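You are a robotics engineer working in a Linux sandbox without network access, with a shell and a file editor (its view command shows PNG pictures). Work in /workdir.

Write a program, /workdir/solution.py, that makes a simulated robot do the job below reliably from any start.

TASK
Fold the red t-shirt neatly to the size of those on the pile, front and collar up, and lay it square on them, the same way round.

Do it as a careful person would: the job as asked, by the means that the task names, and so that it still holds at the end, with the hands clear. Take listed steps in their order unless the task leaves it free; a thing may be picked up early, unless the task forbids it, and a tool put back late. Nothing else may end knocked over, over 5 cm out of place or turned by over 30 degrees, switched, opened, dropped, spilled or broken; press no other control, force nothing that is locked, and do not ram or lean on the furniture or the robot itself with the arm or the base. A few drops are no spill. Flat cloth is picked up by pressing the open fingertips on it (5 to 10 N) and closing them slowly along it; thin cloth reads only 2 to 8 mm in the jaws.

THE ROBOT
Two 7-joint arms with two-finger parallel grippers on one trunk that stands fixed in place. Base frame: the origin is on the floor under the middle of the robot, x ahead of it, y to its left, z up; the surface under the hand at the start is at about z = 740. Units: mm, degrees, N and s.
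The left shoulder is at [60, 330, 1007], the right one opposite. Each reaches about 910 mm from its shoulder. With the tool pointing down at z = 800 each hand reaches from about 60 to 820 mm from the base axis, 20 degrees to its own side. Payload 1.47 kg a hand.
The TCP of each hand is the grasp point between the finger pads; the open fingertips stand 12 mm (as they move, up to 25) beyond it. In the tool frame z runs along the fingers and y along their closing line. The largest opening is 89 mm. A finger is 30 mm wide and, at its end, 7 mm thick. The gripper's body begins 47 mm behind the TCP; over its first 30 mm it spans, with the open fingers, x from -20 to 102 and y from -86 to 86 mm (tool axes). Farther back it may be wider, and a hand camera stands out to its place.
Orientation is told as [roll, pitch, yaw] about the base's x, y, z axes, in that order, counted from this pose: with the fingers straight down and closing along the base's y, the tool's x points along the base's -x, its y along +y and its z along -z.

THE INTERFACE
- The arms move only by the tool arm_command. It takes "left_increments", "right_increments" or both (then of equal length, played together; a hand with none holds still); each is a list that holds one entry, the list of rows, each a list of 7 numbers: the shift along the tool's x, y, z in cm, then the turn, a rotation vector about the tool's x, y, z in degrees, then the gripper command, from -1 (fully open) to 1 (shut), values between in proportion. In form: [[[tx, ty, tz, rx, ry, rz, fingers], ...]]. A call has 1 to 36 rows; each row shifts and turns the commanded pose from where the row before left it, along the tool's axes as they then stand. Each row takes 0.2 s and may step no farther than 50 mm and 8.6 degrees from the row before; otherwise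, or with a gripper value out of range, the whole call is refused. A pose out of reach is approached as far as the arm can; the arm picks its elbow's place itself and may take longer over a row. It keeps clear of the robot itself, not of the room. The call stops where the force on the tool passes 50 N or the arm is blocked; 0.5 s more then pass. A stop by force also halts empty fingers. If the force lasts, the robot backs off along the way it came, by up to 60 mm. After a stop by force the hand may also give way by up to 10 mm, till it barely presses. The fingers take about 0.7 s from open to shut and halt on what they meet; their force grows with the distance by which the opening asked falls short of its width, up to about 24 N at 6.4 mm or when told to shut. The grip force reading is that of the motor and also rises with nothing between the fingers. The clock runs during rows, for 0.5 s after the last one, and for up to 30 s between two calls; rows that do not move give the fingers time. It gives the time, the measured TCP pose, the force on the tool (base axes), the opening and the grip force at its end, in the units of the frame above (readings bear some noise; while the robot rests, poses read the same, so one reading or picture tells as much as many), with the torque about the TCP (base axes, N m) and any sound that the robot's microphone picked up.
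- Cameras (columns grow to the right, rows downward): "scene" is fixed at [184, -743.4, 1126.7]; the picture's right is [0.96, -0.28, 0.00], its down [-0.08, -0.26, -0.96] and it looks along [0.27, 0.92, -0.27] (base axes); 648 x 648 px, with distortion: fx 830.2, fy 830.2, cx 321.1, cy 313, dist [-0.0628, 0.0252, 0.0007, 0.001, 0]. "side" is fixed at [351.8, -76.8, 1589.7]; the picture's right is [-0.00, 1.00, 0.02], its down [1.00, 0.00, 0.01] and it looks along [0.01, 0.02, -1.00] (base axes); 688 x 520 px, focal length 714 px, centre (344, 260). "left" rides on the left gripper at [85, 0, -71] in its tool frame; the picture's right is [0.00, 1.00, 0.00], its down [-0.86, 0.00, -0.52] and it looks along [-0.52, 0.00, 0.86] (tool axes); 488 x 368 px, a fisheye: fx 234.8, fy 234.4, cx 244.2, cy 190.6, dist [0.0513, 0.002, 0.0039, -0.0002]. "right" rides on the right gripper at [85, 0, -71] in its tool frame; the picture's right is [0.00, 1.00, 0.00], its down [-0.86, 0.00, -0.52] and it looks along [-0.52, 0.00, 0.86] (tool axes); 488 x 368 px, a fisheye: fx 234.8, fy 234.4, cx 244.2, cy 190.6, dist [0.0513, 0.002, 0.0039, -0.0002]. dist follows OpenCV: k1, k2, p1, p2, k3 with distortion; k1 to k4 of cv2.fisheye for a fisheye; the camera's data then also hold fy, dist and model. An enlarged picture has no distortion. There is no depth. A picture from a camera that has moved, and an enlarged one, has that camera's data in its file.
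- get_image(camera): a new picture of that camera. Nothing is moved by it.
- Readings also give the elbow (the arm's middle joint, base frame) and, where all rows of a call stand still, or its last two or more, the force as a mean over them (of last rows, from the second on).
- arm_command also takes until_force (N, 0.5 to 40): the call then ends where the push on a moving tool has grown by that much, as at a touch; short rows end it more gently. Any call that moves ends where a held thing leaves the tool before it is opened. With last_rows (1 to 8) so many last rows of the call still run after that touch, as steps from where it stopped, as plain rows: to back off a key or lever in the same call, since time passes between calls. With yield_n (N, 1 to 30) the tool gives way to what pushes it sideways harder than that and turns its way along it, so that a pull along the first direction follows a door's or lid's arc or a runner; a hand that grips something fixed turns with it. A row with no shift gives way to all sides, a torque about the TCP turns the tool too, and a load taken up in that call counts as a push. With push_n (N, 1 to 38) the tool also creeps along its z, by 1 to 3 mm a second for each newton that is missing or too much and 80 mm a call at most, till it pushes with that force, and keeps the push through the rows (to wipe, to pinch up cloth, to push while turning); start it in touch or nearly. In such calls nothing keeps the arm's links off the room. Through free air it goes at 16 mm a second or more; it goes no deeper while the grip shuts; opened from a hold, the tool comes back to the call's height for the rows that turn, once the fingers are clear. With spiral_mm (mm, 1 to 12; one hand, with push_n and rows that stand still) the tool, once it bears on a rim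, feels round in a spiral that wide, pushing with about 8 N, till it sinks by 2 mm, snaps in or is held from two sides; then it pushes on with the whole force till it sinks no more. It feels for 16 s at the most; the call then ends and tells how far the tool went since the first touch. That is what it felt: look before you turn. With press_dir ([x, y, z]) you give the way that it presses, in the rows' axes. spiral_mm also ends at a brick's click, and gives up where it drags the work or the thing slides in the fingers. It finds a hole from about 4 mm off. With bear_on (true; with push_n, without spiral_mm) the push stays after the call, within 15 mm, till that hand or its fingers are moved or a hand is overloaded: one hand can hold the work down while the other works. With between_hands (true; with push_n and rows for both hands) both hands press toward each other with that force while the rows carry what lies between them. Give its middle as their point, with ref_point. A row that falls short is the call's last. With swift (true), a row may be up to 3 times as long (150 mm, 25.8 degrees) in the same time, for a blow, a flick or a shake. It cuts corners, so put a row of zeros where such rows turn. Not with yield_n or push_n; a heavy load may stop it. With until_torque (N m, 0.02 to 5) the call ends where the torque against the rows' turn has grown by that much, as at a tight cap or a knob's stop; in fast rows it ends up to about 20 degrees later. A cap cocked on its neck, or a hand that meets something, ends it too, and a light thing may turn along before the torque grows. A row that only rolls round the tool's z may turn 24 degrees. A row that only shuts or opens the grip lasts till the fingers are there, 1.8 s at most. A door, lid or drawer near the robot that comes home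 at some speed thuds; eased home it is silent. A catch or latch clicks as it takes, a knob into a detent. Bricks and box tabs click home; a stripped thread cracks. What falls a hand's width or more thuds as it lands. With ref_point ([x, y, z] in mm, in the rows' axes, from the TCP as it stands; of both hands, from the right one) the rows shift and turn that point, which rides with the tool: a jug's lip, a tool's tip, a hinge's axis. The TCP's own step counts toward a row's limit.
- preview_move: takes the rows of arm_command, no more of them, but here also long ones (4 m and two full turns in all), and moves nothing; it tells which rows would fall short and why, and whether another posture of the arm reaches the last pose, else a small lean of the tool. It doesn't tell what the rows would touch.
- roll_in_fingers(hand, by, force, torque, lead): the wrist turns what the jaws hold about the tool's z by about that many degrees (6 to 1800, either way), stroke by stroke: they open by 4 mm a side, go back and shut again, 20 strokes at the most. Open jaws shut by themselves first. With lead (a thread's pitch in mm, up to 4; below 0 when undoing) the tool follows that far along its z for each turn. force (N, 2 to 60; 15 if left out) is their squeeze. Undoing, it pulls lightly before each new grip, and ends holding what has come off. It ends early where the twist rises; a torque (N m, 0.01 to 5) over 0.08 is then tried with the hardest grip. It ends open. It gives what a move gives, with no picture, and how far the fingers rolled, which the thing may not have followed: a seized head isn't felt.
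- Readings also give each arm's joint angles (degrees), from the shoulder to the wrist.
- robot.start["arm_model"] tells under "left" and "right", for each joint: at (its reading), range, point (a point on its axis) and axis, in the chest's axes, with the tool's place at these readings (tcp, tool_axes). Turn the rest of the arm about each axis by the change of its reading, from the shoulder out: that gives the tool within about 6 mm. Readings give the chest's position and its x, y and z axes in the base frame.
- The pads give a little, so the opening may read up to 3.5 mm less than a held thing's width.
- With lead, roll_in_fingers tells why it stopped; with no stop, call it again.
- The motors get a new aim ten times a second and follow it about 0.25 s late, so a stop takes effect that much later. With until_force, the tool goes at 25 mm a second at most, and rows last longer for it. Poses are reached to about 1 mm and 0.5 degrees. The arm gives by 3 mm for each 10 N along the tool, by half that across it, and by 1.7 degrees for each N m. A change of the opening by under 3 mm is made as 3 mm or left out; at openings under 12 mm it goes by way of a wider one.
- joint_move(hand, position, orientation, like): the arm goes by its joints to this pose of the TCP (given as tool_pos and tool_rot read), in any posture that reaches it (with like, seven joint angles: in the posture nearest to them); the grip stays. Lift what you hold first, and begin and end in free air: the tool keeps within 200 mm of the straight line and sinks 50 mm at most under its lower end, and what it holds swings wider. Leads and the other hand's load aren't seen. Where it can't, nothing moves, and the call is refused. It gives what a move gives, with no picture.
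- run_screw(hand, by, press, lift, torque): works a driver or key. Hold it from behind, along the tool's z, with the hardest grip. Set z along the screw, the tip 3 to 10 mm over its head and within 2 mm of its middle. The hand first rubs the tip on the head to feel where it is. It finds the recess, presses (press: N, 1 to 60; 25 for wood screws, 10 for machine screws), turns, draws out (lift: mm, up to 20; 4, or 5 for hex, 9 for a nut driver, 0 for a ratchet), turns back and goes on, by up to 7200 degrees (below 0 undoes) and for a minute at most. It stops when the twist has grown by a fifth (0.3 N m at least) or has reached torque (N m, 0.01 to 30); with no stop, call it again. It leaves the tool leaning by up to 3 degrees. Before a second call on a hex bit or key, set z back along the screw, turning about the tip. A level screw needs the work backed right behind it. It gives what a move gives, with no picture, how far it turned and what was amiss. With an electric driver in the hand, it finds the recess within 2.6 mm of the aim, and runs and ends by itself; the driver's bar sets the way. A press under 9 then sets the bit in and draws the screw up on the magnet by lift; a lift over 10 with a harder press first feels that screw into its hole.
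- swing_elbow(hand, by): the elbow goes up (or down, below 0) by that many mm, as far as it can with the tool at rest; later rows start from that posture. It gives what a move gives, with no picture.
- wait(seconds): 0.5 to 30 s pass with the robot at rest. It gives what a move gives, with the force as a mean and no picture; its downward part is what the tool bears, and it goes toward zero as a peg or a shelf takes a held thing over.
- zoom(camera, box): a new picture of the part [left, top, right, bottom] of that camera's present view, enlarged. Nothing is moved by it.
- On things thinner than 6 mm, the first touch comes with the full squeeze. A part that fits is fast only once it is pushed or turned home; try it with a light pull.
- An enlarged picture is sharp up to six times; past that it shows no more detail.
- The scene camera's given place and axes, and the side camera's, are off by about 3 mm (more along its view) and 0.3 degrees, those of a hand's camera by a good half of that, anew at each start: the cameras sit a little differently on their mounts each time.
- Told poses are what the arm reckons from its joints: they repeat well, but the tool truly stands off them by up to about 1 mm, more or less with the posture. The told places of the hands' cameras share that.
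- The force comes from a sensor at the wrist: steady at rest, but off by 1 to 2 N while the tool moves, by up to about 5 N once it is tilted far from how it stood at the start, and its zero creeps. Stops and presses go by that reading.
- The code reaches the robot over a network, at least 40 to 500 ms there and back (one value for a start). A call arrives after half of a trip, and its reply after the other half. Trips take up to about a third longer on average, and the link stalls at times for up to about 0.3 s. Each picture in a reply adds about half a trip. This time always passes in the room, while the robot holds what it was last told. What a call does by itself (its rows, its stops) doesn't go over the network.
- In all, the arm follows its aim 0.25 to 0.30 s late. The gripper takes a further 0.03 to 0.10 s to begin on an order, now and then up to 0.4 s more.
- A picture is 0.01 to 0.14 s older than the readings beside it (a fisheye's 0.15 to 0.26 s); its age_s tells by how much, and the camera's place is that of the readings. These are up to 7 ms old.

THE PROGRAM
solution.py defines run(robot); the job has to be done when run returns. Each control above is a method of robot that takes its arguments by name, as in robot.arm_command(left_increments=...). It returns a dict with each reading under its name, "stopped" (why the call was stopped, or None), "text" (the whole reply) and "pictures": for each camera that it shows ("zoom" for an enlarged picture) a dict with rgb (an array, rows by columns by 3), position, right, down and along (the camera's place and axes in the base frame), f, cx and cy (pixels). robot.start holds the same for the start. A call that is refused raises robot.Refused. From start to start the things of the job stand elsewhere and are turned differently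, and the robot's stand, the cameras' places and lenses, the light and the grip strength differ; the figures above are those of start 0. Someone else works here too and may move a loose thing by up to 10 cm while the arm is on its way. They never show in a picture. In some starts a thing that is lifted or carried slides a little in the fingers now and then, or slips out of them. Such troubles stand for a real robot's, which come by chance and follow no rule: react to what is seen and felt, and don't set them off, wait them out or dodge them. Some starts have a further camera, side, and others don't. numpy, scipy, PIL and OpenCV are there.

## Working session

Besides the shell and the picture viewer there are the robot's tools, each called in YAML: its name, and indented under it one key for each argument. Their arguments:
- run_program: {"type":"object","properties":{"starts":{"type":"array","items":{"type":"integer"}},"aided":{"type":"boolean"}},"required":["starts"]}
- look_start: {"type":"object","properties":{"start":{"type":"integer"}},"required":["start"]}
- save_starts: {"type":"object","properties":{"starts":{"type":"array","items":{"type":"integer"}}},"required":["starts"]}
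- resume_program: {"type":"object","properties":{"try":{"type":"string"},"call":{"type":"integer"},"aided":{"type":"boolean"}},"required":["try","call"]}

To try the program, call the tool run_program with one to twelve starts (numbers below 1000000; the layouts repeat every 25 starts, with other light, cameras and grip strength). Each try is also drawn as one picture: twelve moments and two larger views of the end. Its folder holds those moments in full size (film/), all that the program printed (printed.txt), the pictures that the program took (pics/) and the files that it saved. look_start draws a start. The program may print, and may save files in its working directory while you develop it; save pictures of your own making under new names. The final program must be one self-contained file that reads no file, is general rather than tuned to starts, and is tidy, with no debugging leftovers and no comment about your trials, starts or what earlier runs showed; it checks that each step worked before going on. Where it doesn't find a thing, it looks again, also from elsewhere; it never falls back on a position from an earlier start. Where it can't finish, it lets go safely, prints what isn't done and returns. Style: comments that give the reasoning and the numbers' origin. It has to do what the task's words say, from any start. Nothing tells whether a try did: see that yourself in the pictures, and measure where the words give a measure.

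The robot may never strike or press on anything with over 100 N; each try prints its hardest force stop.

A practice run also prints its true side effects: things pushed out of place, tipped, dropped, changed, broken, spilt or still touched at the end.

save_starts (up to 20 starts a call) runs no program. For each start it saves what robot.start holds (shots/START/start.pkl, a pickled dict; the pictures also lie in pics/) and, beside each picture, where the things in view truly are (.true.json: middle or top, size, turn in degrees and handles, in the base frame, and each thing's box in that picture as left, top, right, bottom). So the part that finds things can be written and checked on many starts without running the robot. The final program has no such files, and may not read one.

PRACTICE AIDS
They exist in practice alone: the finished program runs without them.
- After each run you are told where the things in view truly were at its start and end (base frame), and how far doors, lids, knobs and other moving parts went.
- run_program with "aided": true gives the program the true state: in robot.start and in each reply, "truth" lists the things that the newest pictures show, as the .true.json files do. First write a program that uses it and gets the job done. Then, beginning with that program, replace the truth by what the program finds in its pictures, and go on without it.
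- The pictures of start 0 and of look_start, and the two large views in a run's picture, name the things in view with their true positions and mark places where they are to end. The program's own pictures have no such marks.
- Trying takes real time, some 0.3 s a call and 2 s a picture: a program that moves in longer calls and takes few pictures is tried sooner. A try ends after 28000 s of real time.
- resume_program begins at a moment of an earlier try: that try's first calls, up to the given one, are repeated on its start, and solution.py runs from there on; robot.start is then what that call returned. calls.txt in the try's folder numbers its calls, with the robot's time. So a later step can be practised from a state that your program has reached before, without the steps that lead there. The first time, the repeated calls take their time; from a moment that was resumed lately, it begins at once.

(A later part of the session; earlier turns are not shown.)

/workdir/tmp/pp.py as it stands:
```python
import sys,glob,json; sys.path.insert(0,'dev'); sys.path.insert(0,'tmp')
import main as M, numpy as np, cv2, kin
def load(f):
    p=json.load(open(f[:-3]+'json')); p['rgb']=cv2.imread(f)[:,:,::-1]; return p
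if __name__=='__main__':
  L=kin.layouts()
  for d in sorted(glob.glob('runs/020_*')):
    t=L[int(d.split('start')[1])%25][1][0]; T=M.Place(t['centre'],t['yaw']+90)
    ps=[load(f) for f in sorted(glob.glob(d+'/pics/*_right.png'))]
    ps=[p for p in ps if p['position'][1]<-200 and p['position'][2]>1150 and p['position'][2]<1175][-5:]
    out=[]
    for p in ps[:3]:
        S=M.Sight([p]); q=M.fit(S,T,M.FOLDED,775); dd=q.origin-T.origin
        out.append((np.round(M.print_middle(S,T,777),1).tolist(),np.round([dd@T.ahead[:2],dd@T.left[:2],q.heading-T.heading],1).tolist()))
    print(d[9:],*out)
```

View /workdir/tmp/h.png

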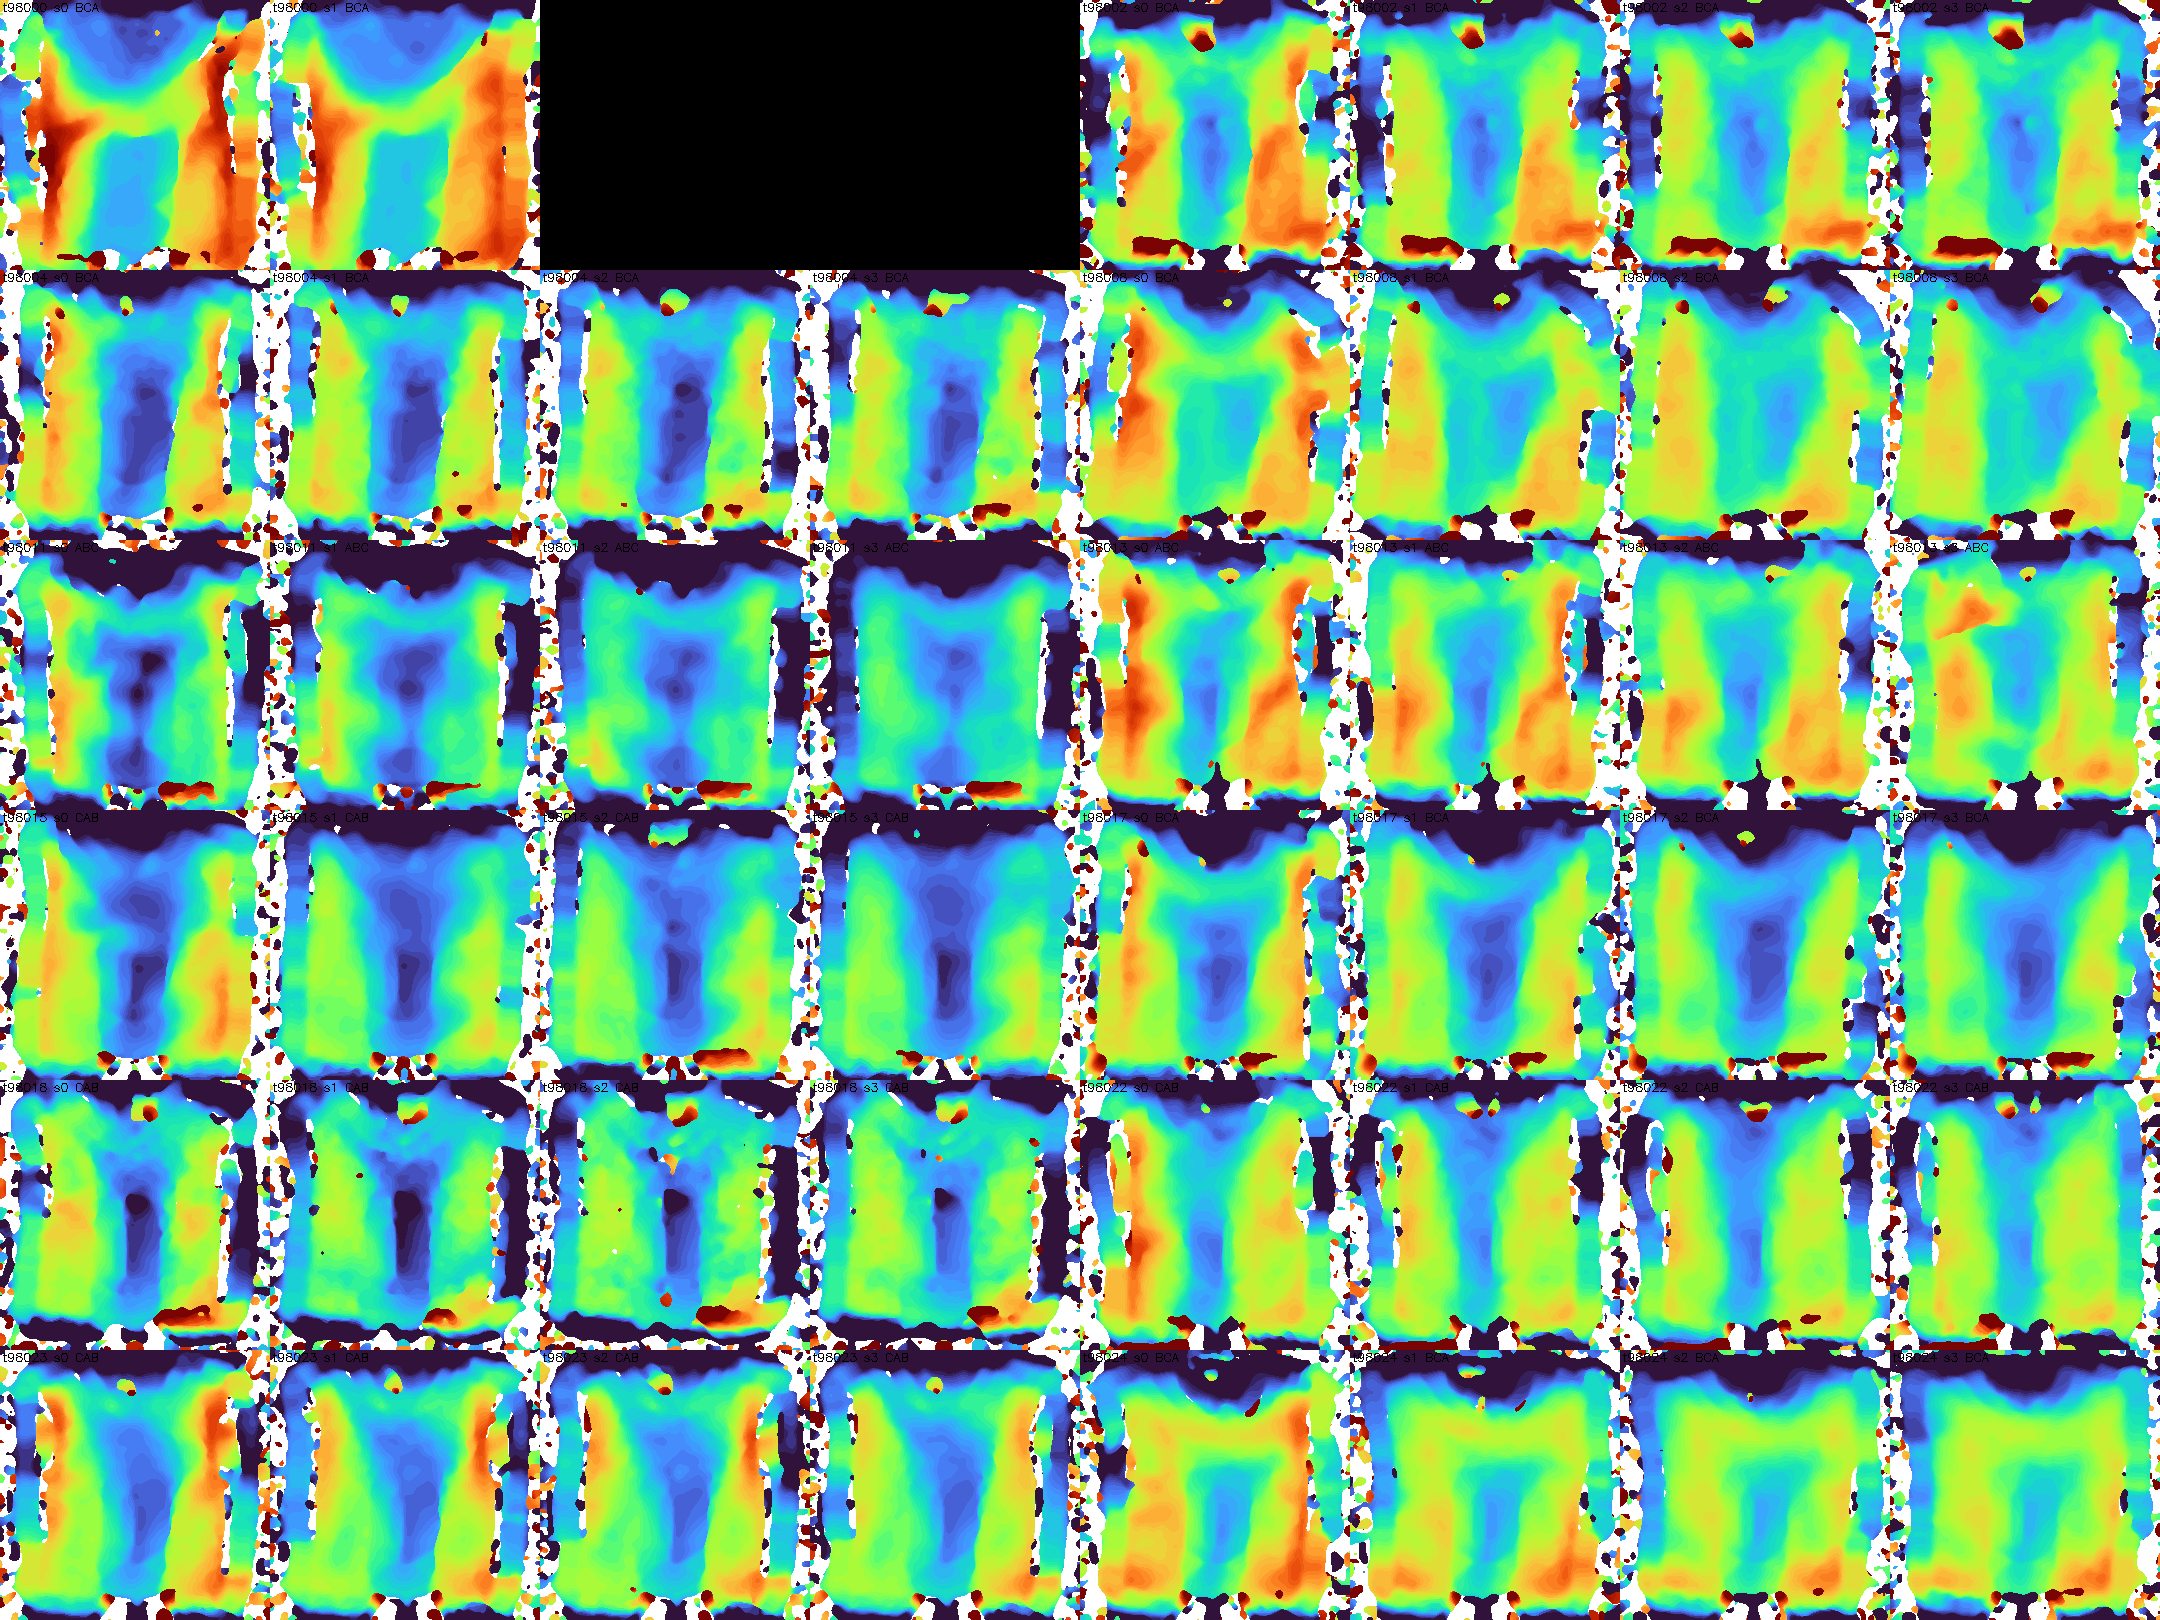

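```bash
cd /workdir && tail -22 runs/026_start98000/log.txt | cut -c1-420; grep -A22 "SHOT s2" runs/026_start98013/log.txt | cut -c1-250;  TAG=s0 python tmp/fin2.py 026 && cp tmp/o.png tmp/o0.png; python tmp/fin.py 026
```

```text
109 image right
  PRINT [-42.4, -5.1]
END [] {'hem': [[60.6, 97.2], [57.1, -45.1]], 'neck': [117.0, -15.0]}
110 image right
SHOT s1 39.0
111 joint right  t=225.4 real=1576  | [430.0, 329.7, 1023.9] w=43.7 F=[0.2, -0.1, 0.3] | [379.4, -556.3, 1013.9] w=43.7 F=[-0.3, 0.3, 0.2] 
112 wait None  t=226.8 real=1577  | [430.2, 329.8, 1023.8] w=43.7 F=[0.1, -0.1, 0.1] | [379.6, -556.3, 1014.6] w=43.7 F=[-0.2, 0.3, 1.1] 
113 image right
114 joint right  t=229.4 real=1583  | [430.1, 330.0, 1023.8] w=43.7 F=[0.1, 0.1, 0.1] | [391.8, -445.9, 1014.3] w=43.7 F=[0.0, -0.2, 0.5] 
115 wait None  t=230.8 real=1584  | [430.1, 330.0, 1023.8] w=43.7 F=[0.1, -0.1, 0.1] | [391.9, -446.4, 1014.3] w=43.7 F=[0.1, 0.2, 0.4] 
116 image right
117 joint left  t=235.4 real=1593  | [487.0, -379.3, 954.4] w=43.7 F=[-0.5, 0.4, 1.1] | [392.0, -446.5, 1014.5] w=43.7 F=[0.3, 0.5, 0.6] 
118 joint right  t=237.7 real=1596  | [487.2, -379.2, 954.2] w=43.7 F=[-0.1, 0.5, 0.9] | [452.7, -644.1, 957.0] w=43.7 F=[-0.1, -0.2, 1.2] 
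119 arm_c 6  t=240.6 real=1599  | [539.5, -424.7, 858.2] w=37.7 F=[-0.9, 0.5, 2.1] | [518.0, -594.3, 857.0] w=35.5 F=[0.1, 0.7, 1.3] ['left hand out of reach, approached as far as the arm can: row 6 (row 6: the arm is stretched; short by 7.0 mm and 2.0 degrees)']
120 arm_c 6  t=242.1 real=1600  | [539.5, -424.6, 857.5] w=37.7 F=[-0.7, 0.6, 2.0] | [518.8, -593.9, 847.3] w=35.5 F=[-0.2, 0.4, 1.1] ['left hand out of reach, approached as far as the arm can: row 1 (row 1: the arm is stretched; short by 10.0 mm and 1.0 degrees)']
LETGO
121 arm_c 5  t=245.4 real=1603  | [539.8, -424.3, 857.3] w=43.7 F=[-0.7, 0.6, 2.4] | [518.7, -594.0, 847.5] w=44.4 F=[-0.5, 0.3, 0.8] 
122 arm_c 8  t=247.9 real=1606  | [539.1, -424.8, 1029.1] w=43.7 F=[-0.4, 0.6, 1.8] | [517.7, -594.7, 1020.4] w=44.4 F=[0.0, 0.5, 0.9] 
123 wait None  t=249.2 real=1608  | [539.0, -424.8, 1028.9] w=43.7 F=[-0.3, 0.6, 1.9] | [517.8, -594.6, 1020.2] w=44.4 F=[-0.2, 0.4, 0.9] 
124 image right
125 joint left  t=254.3 real=1615  | [490.6, -281.9, 859.8] w=43.7 F=[-0.1, 1.3, 2.4] | [517.9, -594.6, 1020.2] w=44.4 F=[0.1, 0.3, 1.4] 
126 image left
SHOT s2 38.0
131 joint right  t=254.4 real=1621  | [430.0, 329.8, 1023.8] w=43.6 F=[-0.4, 0.2, -0.2] | [454.2, -549.4, 1014.6] w=43.9 F=[0.0, -0.1, 0.6] 
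132 wait None  t=255.6 real=1622  | [430.1, 329.8, 1023.8] w=43.6 F=[-0.3, 0.2, -0.3] | [454.4, -548.9, 1014.8] w=43.9 F=[-0.2, -0.2, 0.5] 
133 image right
134 joint right  t=257.9 real=1627  | [430.0, 329.9, 1023.8] w=43.6 F=[-0.4, 0.2, -0.2] | [434.5, -440.4, 1014.0] w=43.9 F=[-0.1, -0.3, 0.3] 
135 wait None  t=259.1 real=1628  | [430.0, 329.9, 1023.8] w=43.6 F=[-0.4, 0.1, -0.2] | [434.6, -440.9, 1014.0] w=43.9 F=[0.0, -0.1, 0.3] 
136 image right
137 joint left  t=263.9 real=1635  | [503.8, -347.2, 945.0] w=43.6 F=[0.1, 0.3, -0.5] | [434.7, -441.1, 1014.2] w=43.9 F=[0.0, -0.3, 0.4] 
138 joint right  t=266.2 real=1637  | [503.6, -347.7, 945.2] w=43.6 F=[-0.2, 0.1, -0.3] | [549.6, -613.4, 950.5] w=43.9 F=[0.1, -0.8, 0.6] 
139 arm_c 6  t=268.6 real=1642  | [580.6, -377.6, 850.1] w=35.6 F=[-0.1, -0.1, -0.3] | [607.5, -544.0, 857.2] w=37.2 F=[-0.3, -0.3, 0.3] 
140 arm_c 5  t=270.4 real=1656  | [581.1, -376.5, 814.1] w=36.4 F=[1.4, 1.1, 3.8] | [605.3, -544.1, 816.5] w=34.1 F=[-0.1, -0.1, 2.3] 
141 arm_c 2  t=272.1 real=1669  | [577.5, -378.6, 843.9] w=35.6 F=[0.0, 0.0, -0.4] | [607.8, -544.0, 856.5] w=36.8 F=[0.0, -0.2, 0.0] 
142 arm_c 2  t=273.4 real=1677  | [543.0, -385.8, 852.2] w=35.6 F=[0.1, 0.1, -0.3] | [571.5, -550.7, 857.8] w=36.8 F=[-0.5, -0.4, -0.2] 
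143 arm_c 5  t=275.2 real=1694  | [543.8, -385.8, 816.5] w=36.8 F=[0.6, 2.1, 3.1] | [570.3, -550.5, 818.6] w=33.1 F=[-0.5, -0.3, 1.7] 
144 arm_c 2  t=277.1 real=1709  | [540.7, -387.4, 848.0] w=35.6 F=[-0.2, -0.1, -0.3] | [571.8, -550.7, 858.0] w=36.0 F=[0.0, -0.2, 0.2] 
145 arm_c 2  t=278.5 real=1718  | [503.3, -394.8, 853.9] w=35.6 F=[-0.4, -0.1, -0.3] | [533.3, -557.5, 858.2] w=36.0 F=[-0.3, -0.1, 0.0] 
146 arm_c 5  t=280.3 real=1731  | [505.2, -394.5, 817.2] w=36.4 F=[0.1, 2.0, 3.2] | [532.4, -557.6, 819.0] w=36.0 F=[-0.1, -0.3, 1.5] 
147 arm_c 2  t=281.7 real=1742  | [502.7, -395.9, 850.5] w=35.6 F=[-0.2, -0.1, -0.3] | [532.5, -558.0, 858.0] w=36.0 F=[0.0, -0.1, -0.1] 
148 arm_c 2  t=283.8 real=1749  | [461.5, -404.2, 856.8] w=35.6 F=[0.0, 0.0, -0.1] | [490.3, -565.4, 858.8] w=36.0 F=[0.2, -0.2, 0.0] 
149 arm_c 5  t=285.6 real=1761  | [461.6, -403.8, 818.8] w=36.0 F=[-0.4, 2.0, 3.7] | [490.5, -565.5, 818.6] w=36.0 F=[0.0, -0.1, 1.2] 
150 arm_c 2  t=287.7 real=1772  | [459.6, -405.0, 850.7] w=35.6 F=[-0.3, -0.2, -0.4] | [490.2, -565.9, 858.7] w=36.0 F=[0.5, -0.3, 0.2] 
151 arm_c 6  t=290.3 real=1774  | [503.4, -347.0, 945.2] w=42.4 F=[-0.3, -0.1, 0.0] | [548.9, -613.6, 949.9] w=44.9 F=[0.0, -0.4, 0.1] 
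152 joint left  t=294.4 real=1778  | [430.2, 330.3, 1023.4] w=42.4 F=[-0.3, 0.0, 0.1] | [548.9, -613.5, 949.9] w=44.9 F=[-0.1, -0.5, 0.5] 
```

View /workdir/tmp/o.png

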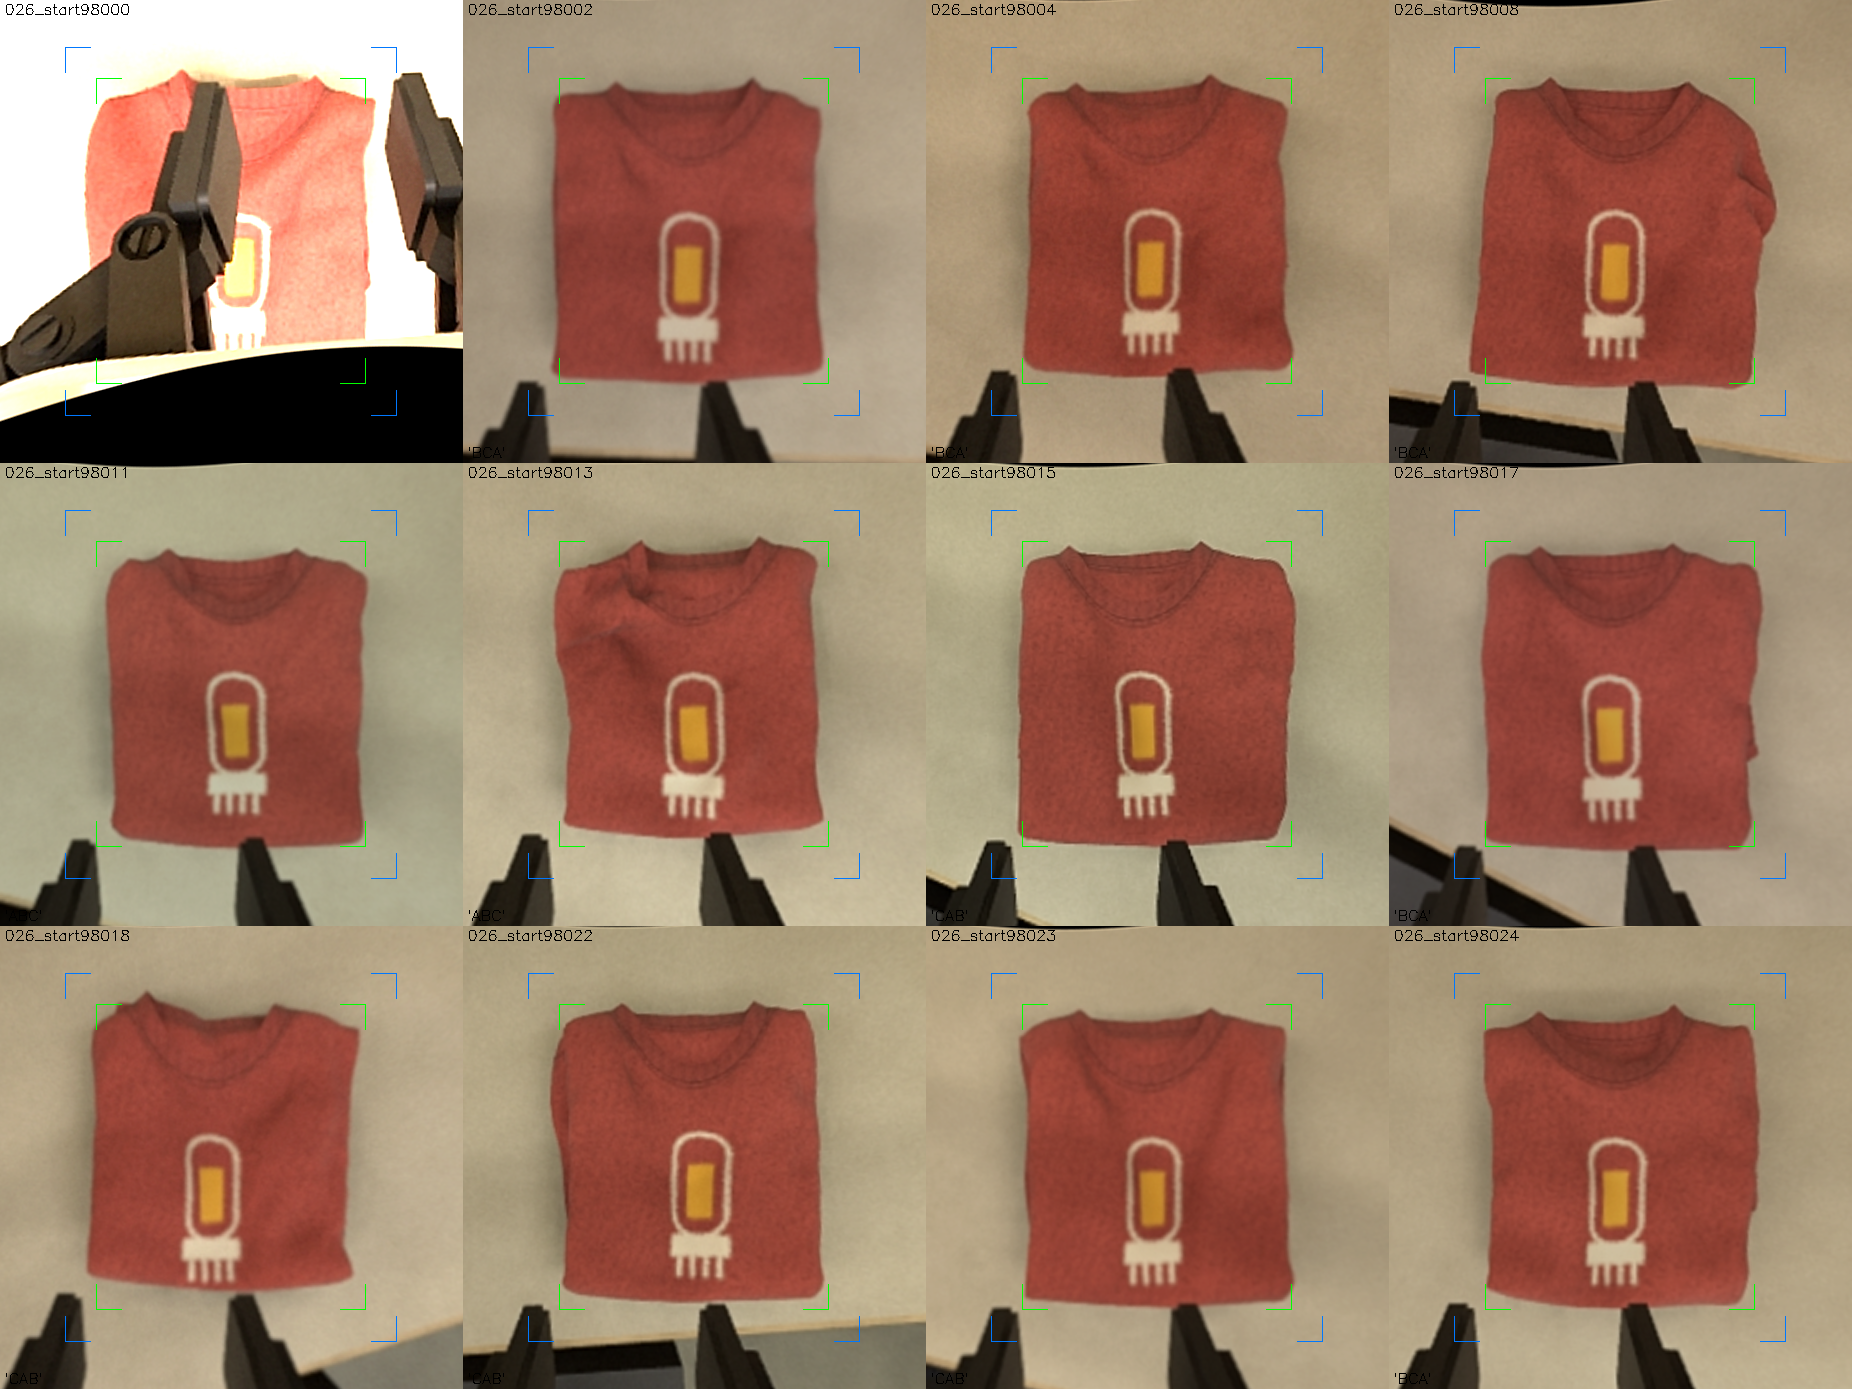

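View /workdir/tmp/o0.png

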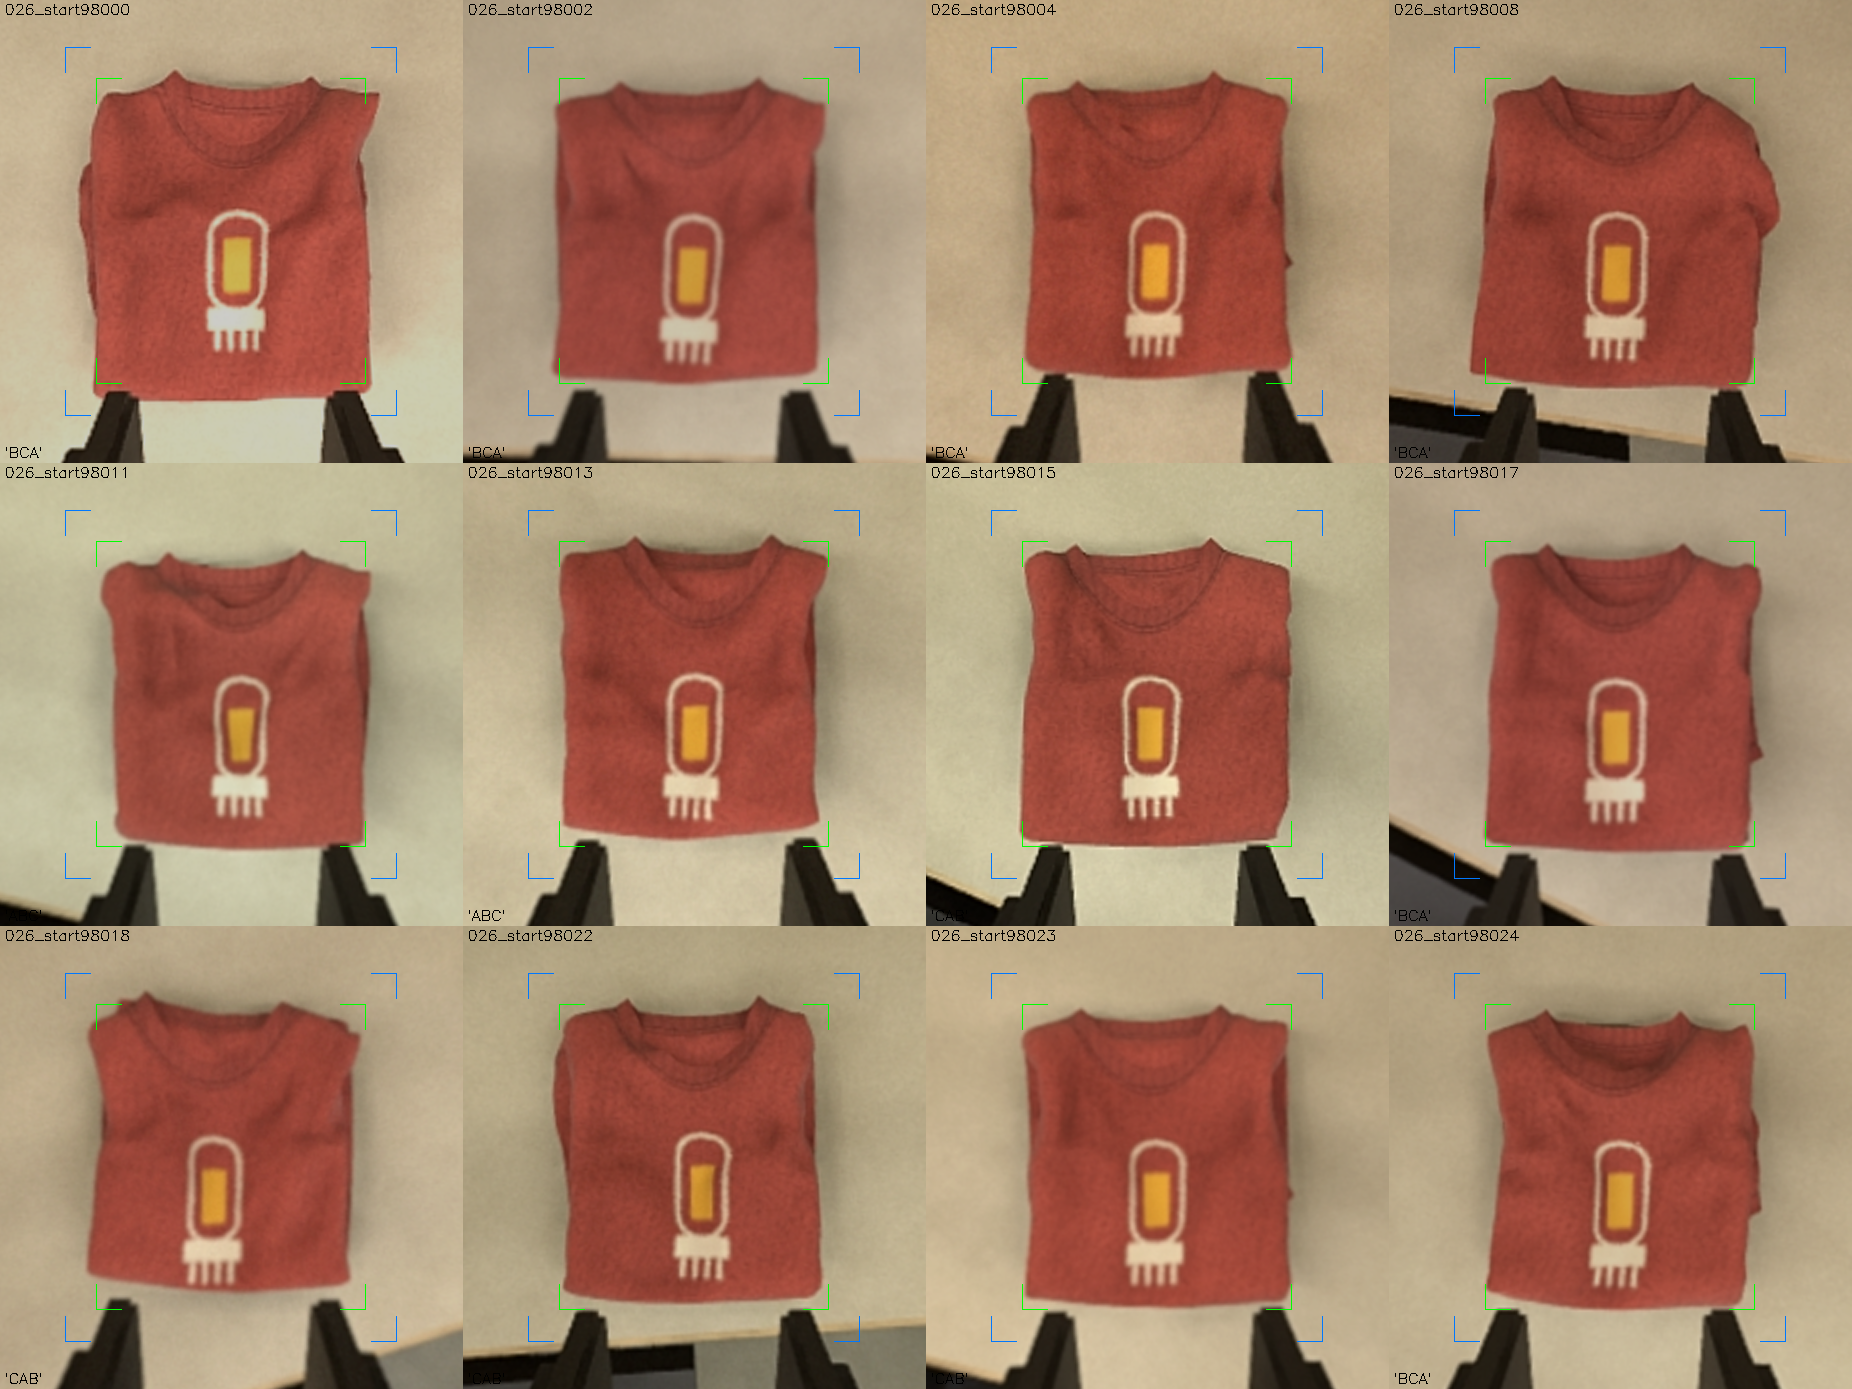

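```bash
cd /workdir && sed -n '/STRIP/,/SHOT s0/p' runs/026_start98008/log.txt | cut -c1-200; cat > tmp/hs.py <<'E'
import sys,glob,pickle,cv2,numpy as np
ims=[]
for d in sys.argv[1:]:
  for f in sorted(glob.glob(d+'/snap_*_hem.pkl')):
    s=pickle.load(open(f,'rb'))
    for c in ('left','right'):
        im=np.ascontiguousarray(s['pics'][c]['rgb']).copy(); cv2.putText(im,d[-6:]+f[-11:-8]+c,(4,14),0,.5,(255,255,255),1); ims.append(im)
while len(ims)%4: ims.append(ims[0]*0)
cv2.imwrite('tmp/s.png',np.vstack([np.hstack(ims[i:i+4]) for i in range(0,len(ims),4)])[:,:,::-1])
E
python tmp/hs.py runs/026_start98008 runs/026_start98002
```

```text
STRIP
53 joint left  t=84.6 real=410  | [662.5, 122.9, 874.1] w=25.2 F=[0.0, -0.8, 0.0] | [311.3, -487.3, 1064.1] w=24.5 F=[0.1, -0.2, -0.3] 
54 joint right  t=87.3 real=415  | [662.5, 123.2, 874.3] w=25.2 F=[-0.2, -0.6, -0.1] | [687.1, -74.4, 873.7] w=24.5 F=[0.1, 0.0, 0.0] 
55 wait None  t=88.3 real=416  | [662.5, 122.9, 874.2] w=25.2 F=[0.0, -0.6, -0.2] | [687.6, -75.5, 874.0] w=24.5 F=[0.2, 0.1, -0.2] 
56 image left
57 image right
  MATCH 11 20 [64.0, 100.0]
58 arm_c 2  t=89.7 real=421  | [660.9, 106.6, 825.6] w=43.5 F=[0.1, -0.5, -0.3] | [681.3, -60.7, 825.4] w=43.5 F=[0.0, -0.2, -0.2] 
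59 arm_c 3  t=92.3 real=426  | [659.7, 107.1, 780.8] w=43.5 F=[0.2, -0.6, 0.1] | [681.0, -61.4, 781.3] w=43.5 F=[0.0, 0.0, -0.1] 
60 arm_c 4 push t=93.7 real=438  | [659.7, 106.8, 769.1] w=44.0 F=[-0.2, -0.9, 1.3] | [680.7, -61.4, 769.7] w=44.0 F=[0.0, -0.1, 1.5] 
61 arm_c 4 push t=95.1 real=457  | [660.4, 106.1, 767.5] w=44.0 F=[-1.6, -0.9, 5.6] | [681.2, -60.1, 768.3] w=44.0 F=[-1.3, 0.0, 6.3] 
62 arm_c 4 push t=102.1 real=564  | [661.2, 101.7, 768.7] w=6.8 F=[0.8, -5.1, 7.7] | [681.1, -56.5, 769.5] w=6.0 F=[-0.8, 4.2, 6.8] 
63 arm_c 4  t=103.5 real=587  | [651.0, 104.0, 801.3] w=6.5 F=[0.4, -2.6, 0.5] | [671.3, -60.0, 801.6] w=5.3 F=[0.0, 1.8, -0.4] 
64 arm_c 20  t=108.1 real=647  | [555.3, 56.1, 1234.0] w=6.5 F=[1.2, -3.0, 1.0] | [567.9, -39.6, 1233.9] w=4.8 F=[0.2, -0.1, -0.7] 
TAKEN True {'hem': [[279.2, 47.9], [271.6, -53.9]], 'neck': [389.6, -4.1]}
65 preview every row is in reach
PLAN 124 32
66 arm_c 22  t=113.3 real=713  | [289.3, -384.2, 1237.5] w=6.0 F=[-0.1, -3.2, 0.1] | [302.7, -476.1, 1241.3] w=4.8 F=[0.3, -0.1, -0.5] 
67 wait None  t=114.4 real=723  | [289.5, -384.0, 1237.9] w=6.0 F=[-0.2, -3.3, 0.1] | [302.8, -475.9, 1241.2] w=4.8 F=[0.1, 0.0, -0.4] 
68 image left
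69 image right
  MATCH 10 12 [100.0, 90.5]
  PEEK [0.1, -0.9] -0.2
70 preview every row is in reach
PLAN 124 32
71 arm_c 8  t=116.9 real=757  | [436.5, -366.2, 1222.5] w=6.0 F=[1.2, -2.5, 0.6] | [452.3, -461.7, 1222.3] w=4.8 F=[0.2, 0.2, 0.0] 
72 arm_c 15  t=120.6 real=792  | [476.6, -360.3, 1207.3] w=6.0 F=[1.5, -2.9, 0.5] | [491.0, -455.7, 1206.9] w=4.8 F=[0.2, 0.0, -0.1] 
73 arm_c 17  t=124.6 real=847  | [256.5, -344.7, 984.8] w=6.0 F=[0.5, -5.2, -0.3] | [286.2, -529.0, 988.4] w=4.8 F=[-0.1, 2.5, -0.5] 
74 arm_c 14  t=128.1 real=903  | [385.5, -325.3, 820.9] w=6.0 F=[0.9, -4.9, 3.1] | [412.2, -502.8, 820.2] w=4.8 F=[-0.9, 3.1, 2.3] 
75 wait None  t=129.1 real=923  | [385.5, -325.3, 820.9] w=6.0 F=[0.9, -4.8, 3.1] | [412.1, -502.7, 820.2] w=4.8 F=[-1.0, 3.0, 2.3] 
76 image left
77 image right
78 image left
79 image right
LAND 124 32 [113, 120] {'hem': [[91.6, 69.6], [80.7, -72.4]], 'neck': [112.9, 4.6]}
80 arm_c 14  t=132.9 real=995  | [257.4, -342.9, 981.0] w=6.0 F=[0.4, -5.4, -0.3] | [287.2, -528.2, 987.9] w=4.4 F=[-0.3, 2.9, -0.5] 
81 preview every row is in reach
PLAN 124 32
82 arm_c 14  t=136.5 real=1045  | [435.6, -358.2, 1223.0] w=6.0 F=[1.1, -3.2, 0.6] | [450.3, -455.7, 1222.6] w=4.4 F=[0.1, 0.0, -0.8] 
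83 arm_c 15  t=140.2 real=1086  | [475.2, -352.4, 1207.1] w=6.0 F=[1.1, -2.6, 0.5] | [490.0, -447.6, 1206.3] w=4.4 F=[0.3, 0.0, -0.3] 
84 arm_c 17  t=144.2 real=1135  | [257.1, -340.7, 984.7] w=6.0 F=[0.3, -5.3, 0.0] | [285.1, -526.2, 988.7] w=4.4 F=[-0.3, 2.6, 0.0] 
85 arm_c 14  t=147.6 real=1192  | [386.1, -325.2, 820.0] w=6.0 F=[0.4, -5.2, 3.1] | [413.8, -503.0, 821.8] w=4.4 F=[-1.3, 3.4, 2.8] 
86 wait None  t=148.6 real=1213  | [386.0, -325.2, 820.0] w=6.0 F=[0.5, -5.2, 3.2] | [413.7, -503.0, 821.9] w=4.4 F=[-1.1, 3.4, 2.7] 
87 image left
88 image right
89 image left
90 image right
LAND 124 32 [118, 110] {'hem': [[91.8, 77.7], [88.4, -55.4]], 'neck': [112.9, 4.6]}
91 arm_c 14  t=152.5 real=1279  | [256.6, -339.0, 981.7] w=6.0 F=[0.4, -5.9, 0.1] | [285.9, -525.9, 987.5] w=4.1 F=[-0.4, 2.6, -0.1] 
92 preview every row is in reach
PLAN 124 32
93 arm_c 14  t=156.0 real=1324  | [438.3, -367.1, 1220.9] w=5.3 F=[1.2, -3.1, 0.4] | [452.5, -463.2, 1222.6] w=4.1 F=[0.6, -0.3, -0.4] 
94 arm_c 15  t=159.6 real=1361  | [476.2, -361.2, 1207.4] w=5.3 F=[1.3, -3.3, 0.4] | [490.9, -456.2, 1205.9] w=4.1 F=[0.3, -0.3, -0.3] 
95 arm_c 17  t=163.6 real=1408  | [257.2, -344.0, 985.3] w=5.3 F=[0.6, -4.9, -0.4] | [286.7, -528.5, 988.6] w=4.1 F=[0.1, 2.5, 0.0] 
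96 arm_c 14  t=167.1 real=1461  | [386.4, -325.8, 820.8] w=5.3 F=[1.1, -4.7, 3.5] | [413.3, -502.3, 821.7] w=3.6 F=[-0.7, 2.2, 3.8] 
97 wait None  t=168.2 real=1477  | [386.4, -325.8, 820.8] w=5.3 F=[1.1, -4.5, 3.5] | [413.3, -502.3, 821.7] w=3.6 F=[-0.9, 2.2, 3.5] 
98 image left
99 image right
100 image left
101 image right
LAND 124 32 [113, 118] {'hem': [[95.8, 57.8], [90.1, -63.7]], 'neck': [112.9, 4.6]}
102 arm_c 5  t=171.6 real=1534  | [388.4, -323.2, 818.7] w=44.9 F=[1.6, -2.6, 3.4] | [413.5, -502.1, 821.7] w=43.5 F=[0.3, -0.1, 0.8] 
103 arm_c 5  t=173.2 real=1552  | [352.7, -289.6, 950.1] w=44.4 F=[0.6, -1.1, 0.7] | [394.3, -551.0, 949.3] w=43.5 F=[0.2, -0.4, 0.0] 
104 joint left  t=176.5 real=1557  | [429.4, 330.3, 1023.7] w=44.4 F=[-0.1, -0.7, 0.2] | [394.5, -550.7, 949.1] w=43.5 F=[0.4, -0.1, 0.0] 
105 joint right  t=179.7 real=1561  | [430.0, 329.7, 1024.0] w=44.4 F=[-0.2, -1.0, -0.2] | [301.2, -430.7, 1064.0] w=43.5 F=[0.0, -0.2, 0.2] 
106 wait None  t=180.7 real=1562  | [430.0, 329.8, 1024.0] w=44.4 F=[-0.1, -1.1, -0.2] | [301.4, -430.8, 1064.0] w=43.5 F=[0.2, -0.2, 0.2] 
107 image right
  PRINT [-49.3, 3.5]
END [] {'hem': [[93.2, 60.3], [90.1, -63.7]], 'neck': [116.4, 1.0]}
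108 image right
SHOT s0 40.0
```

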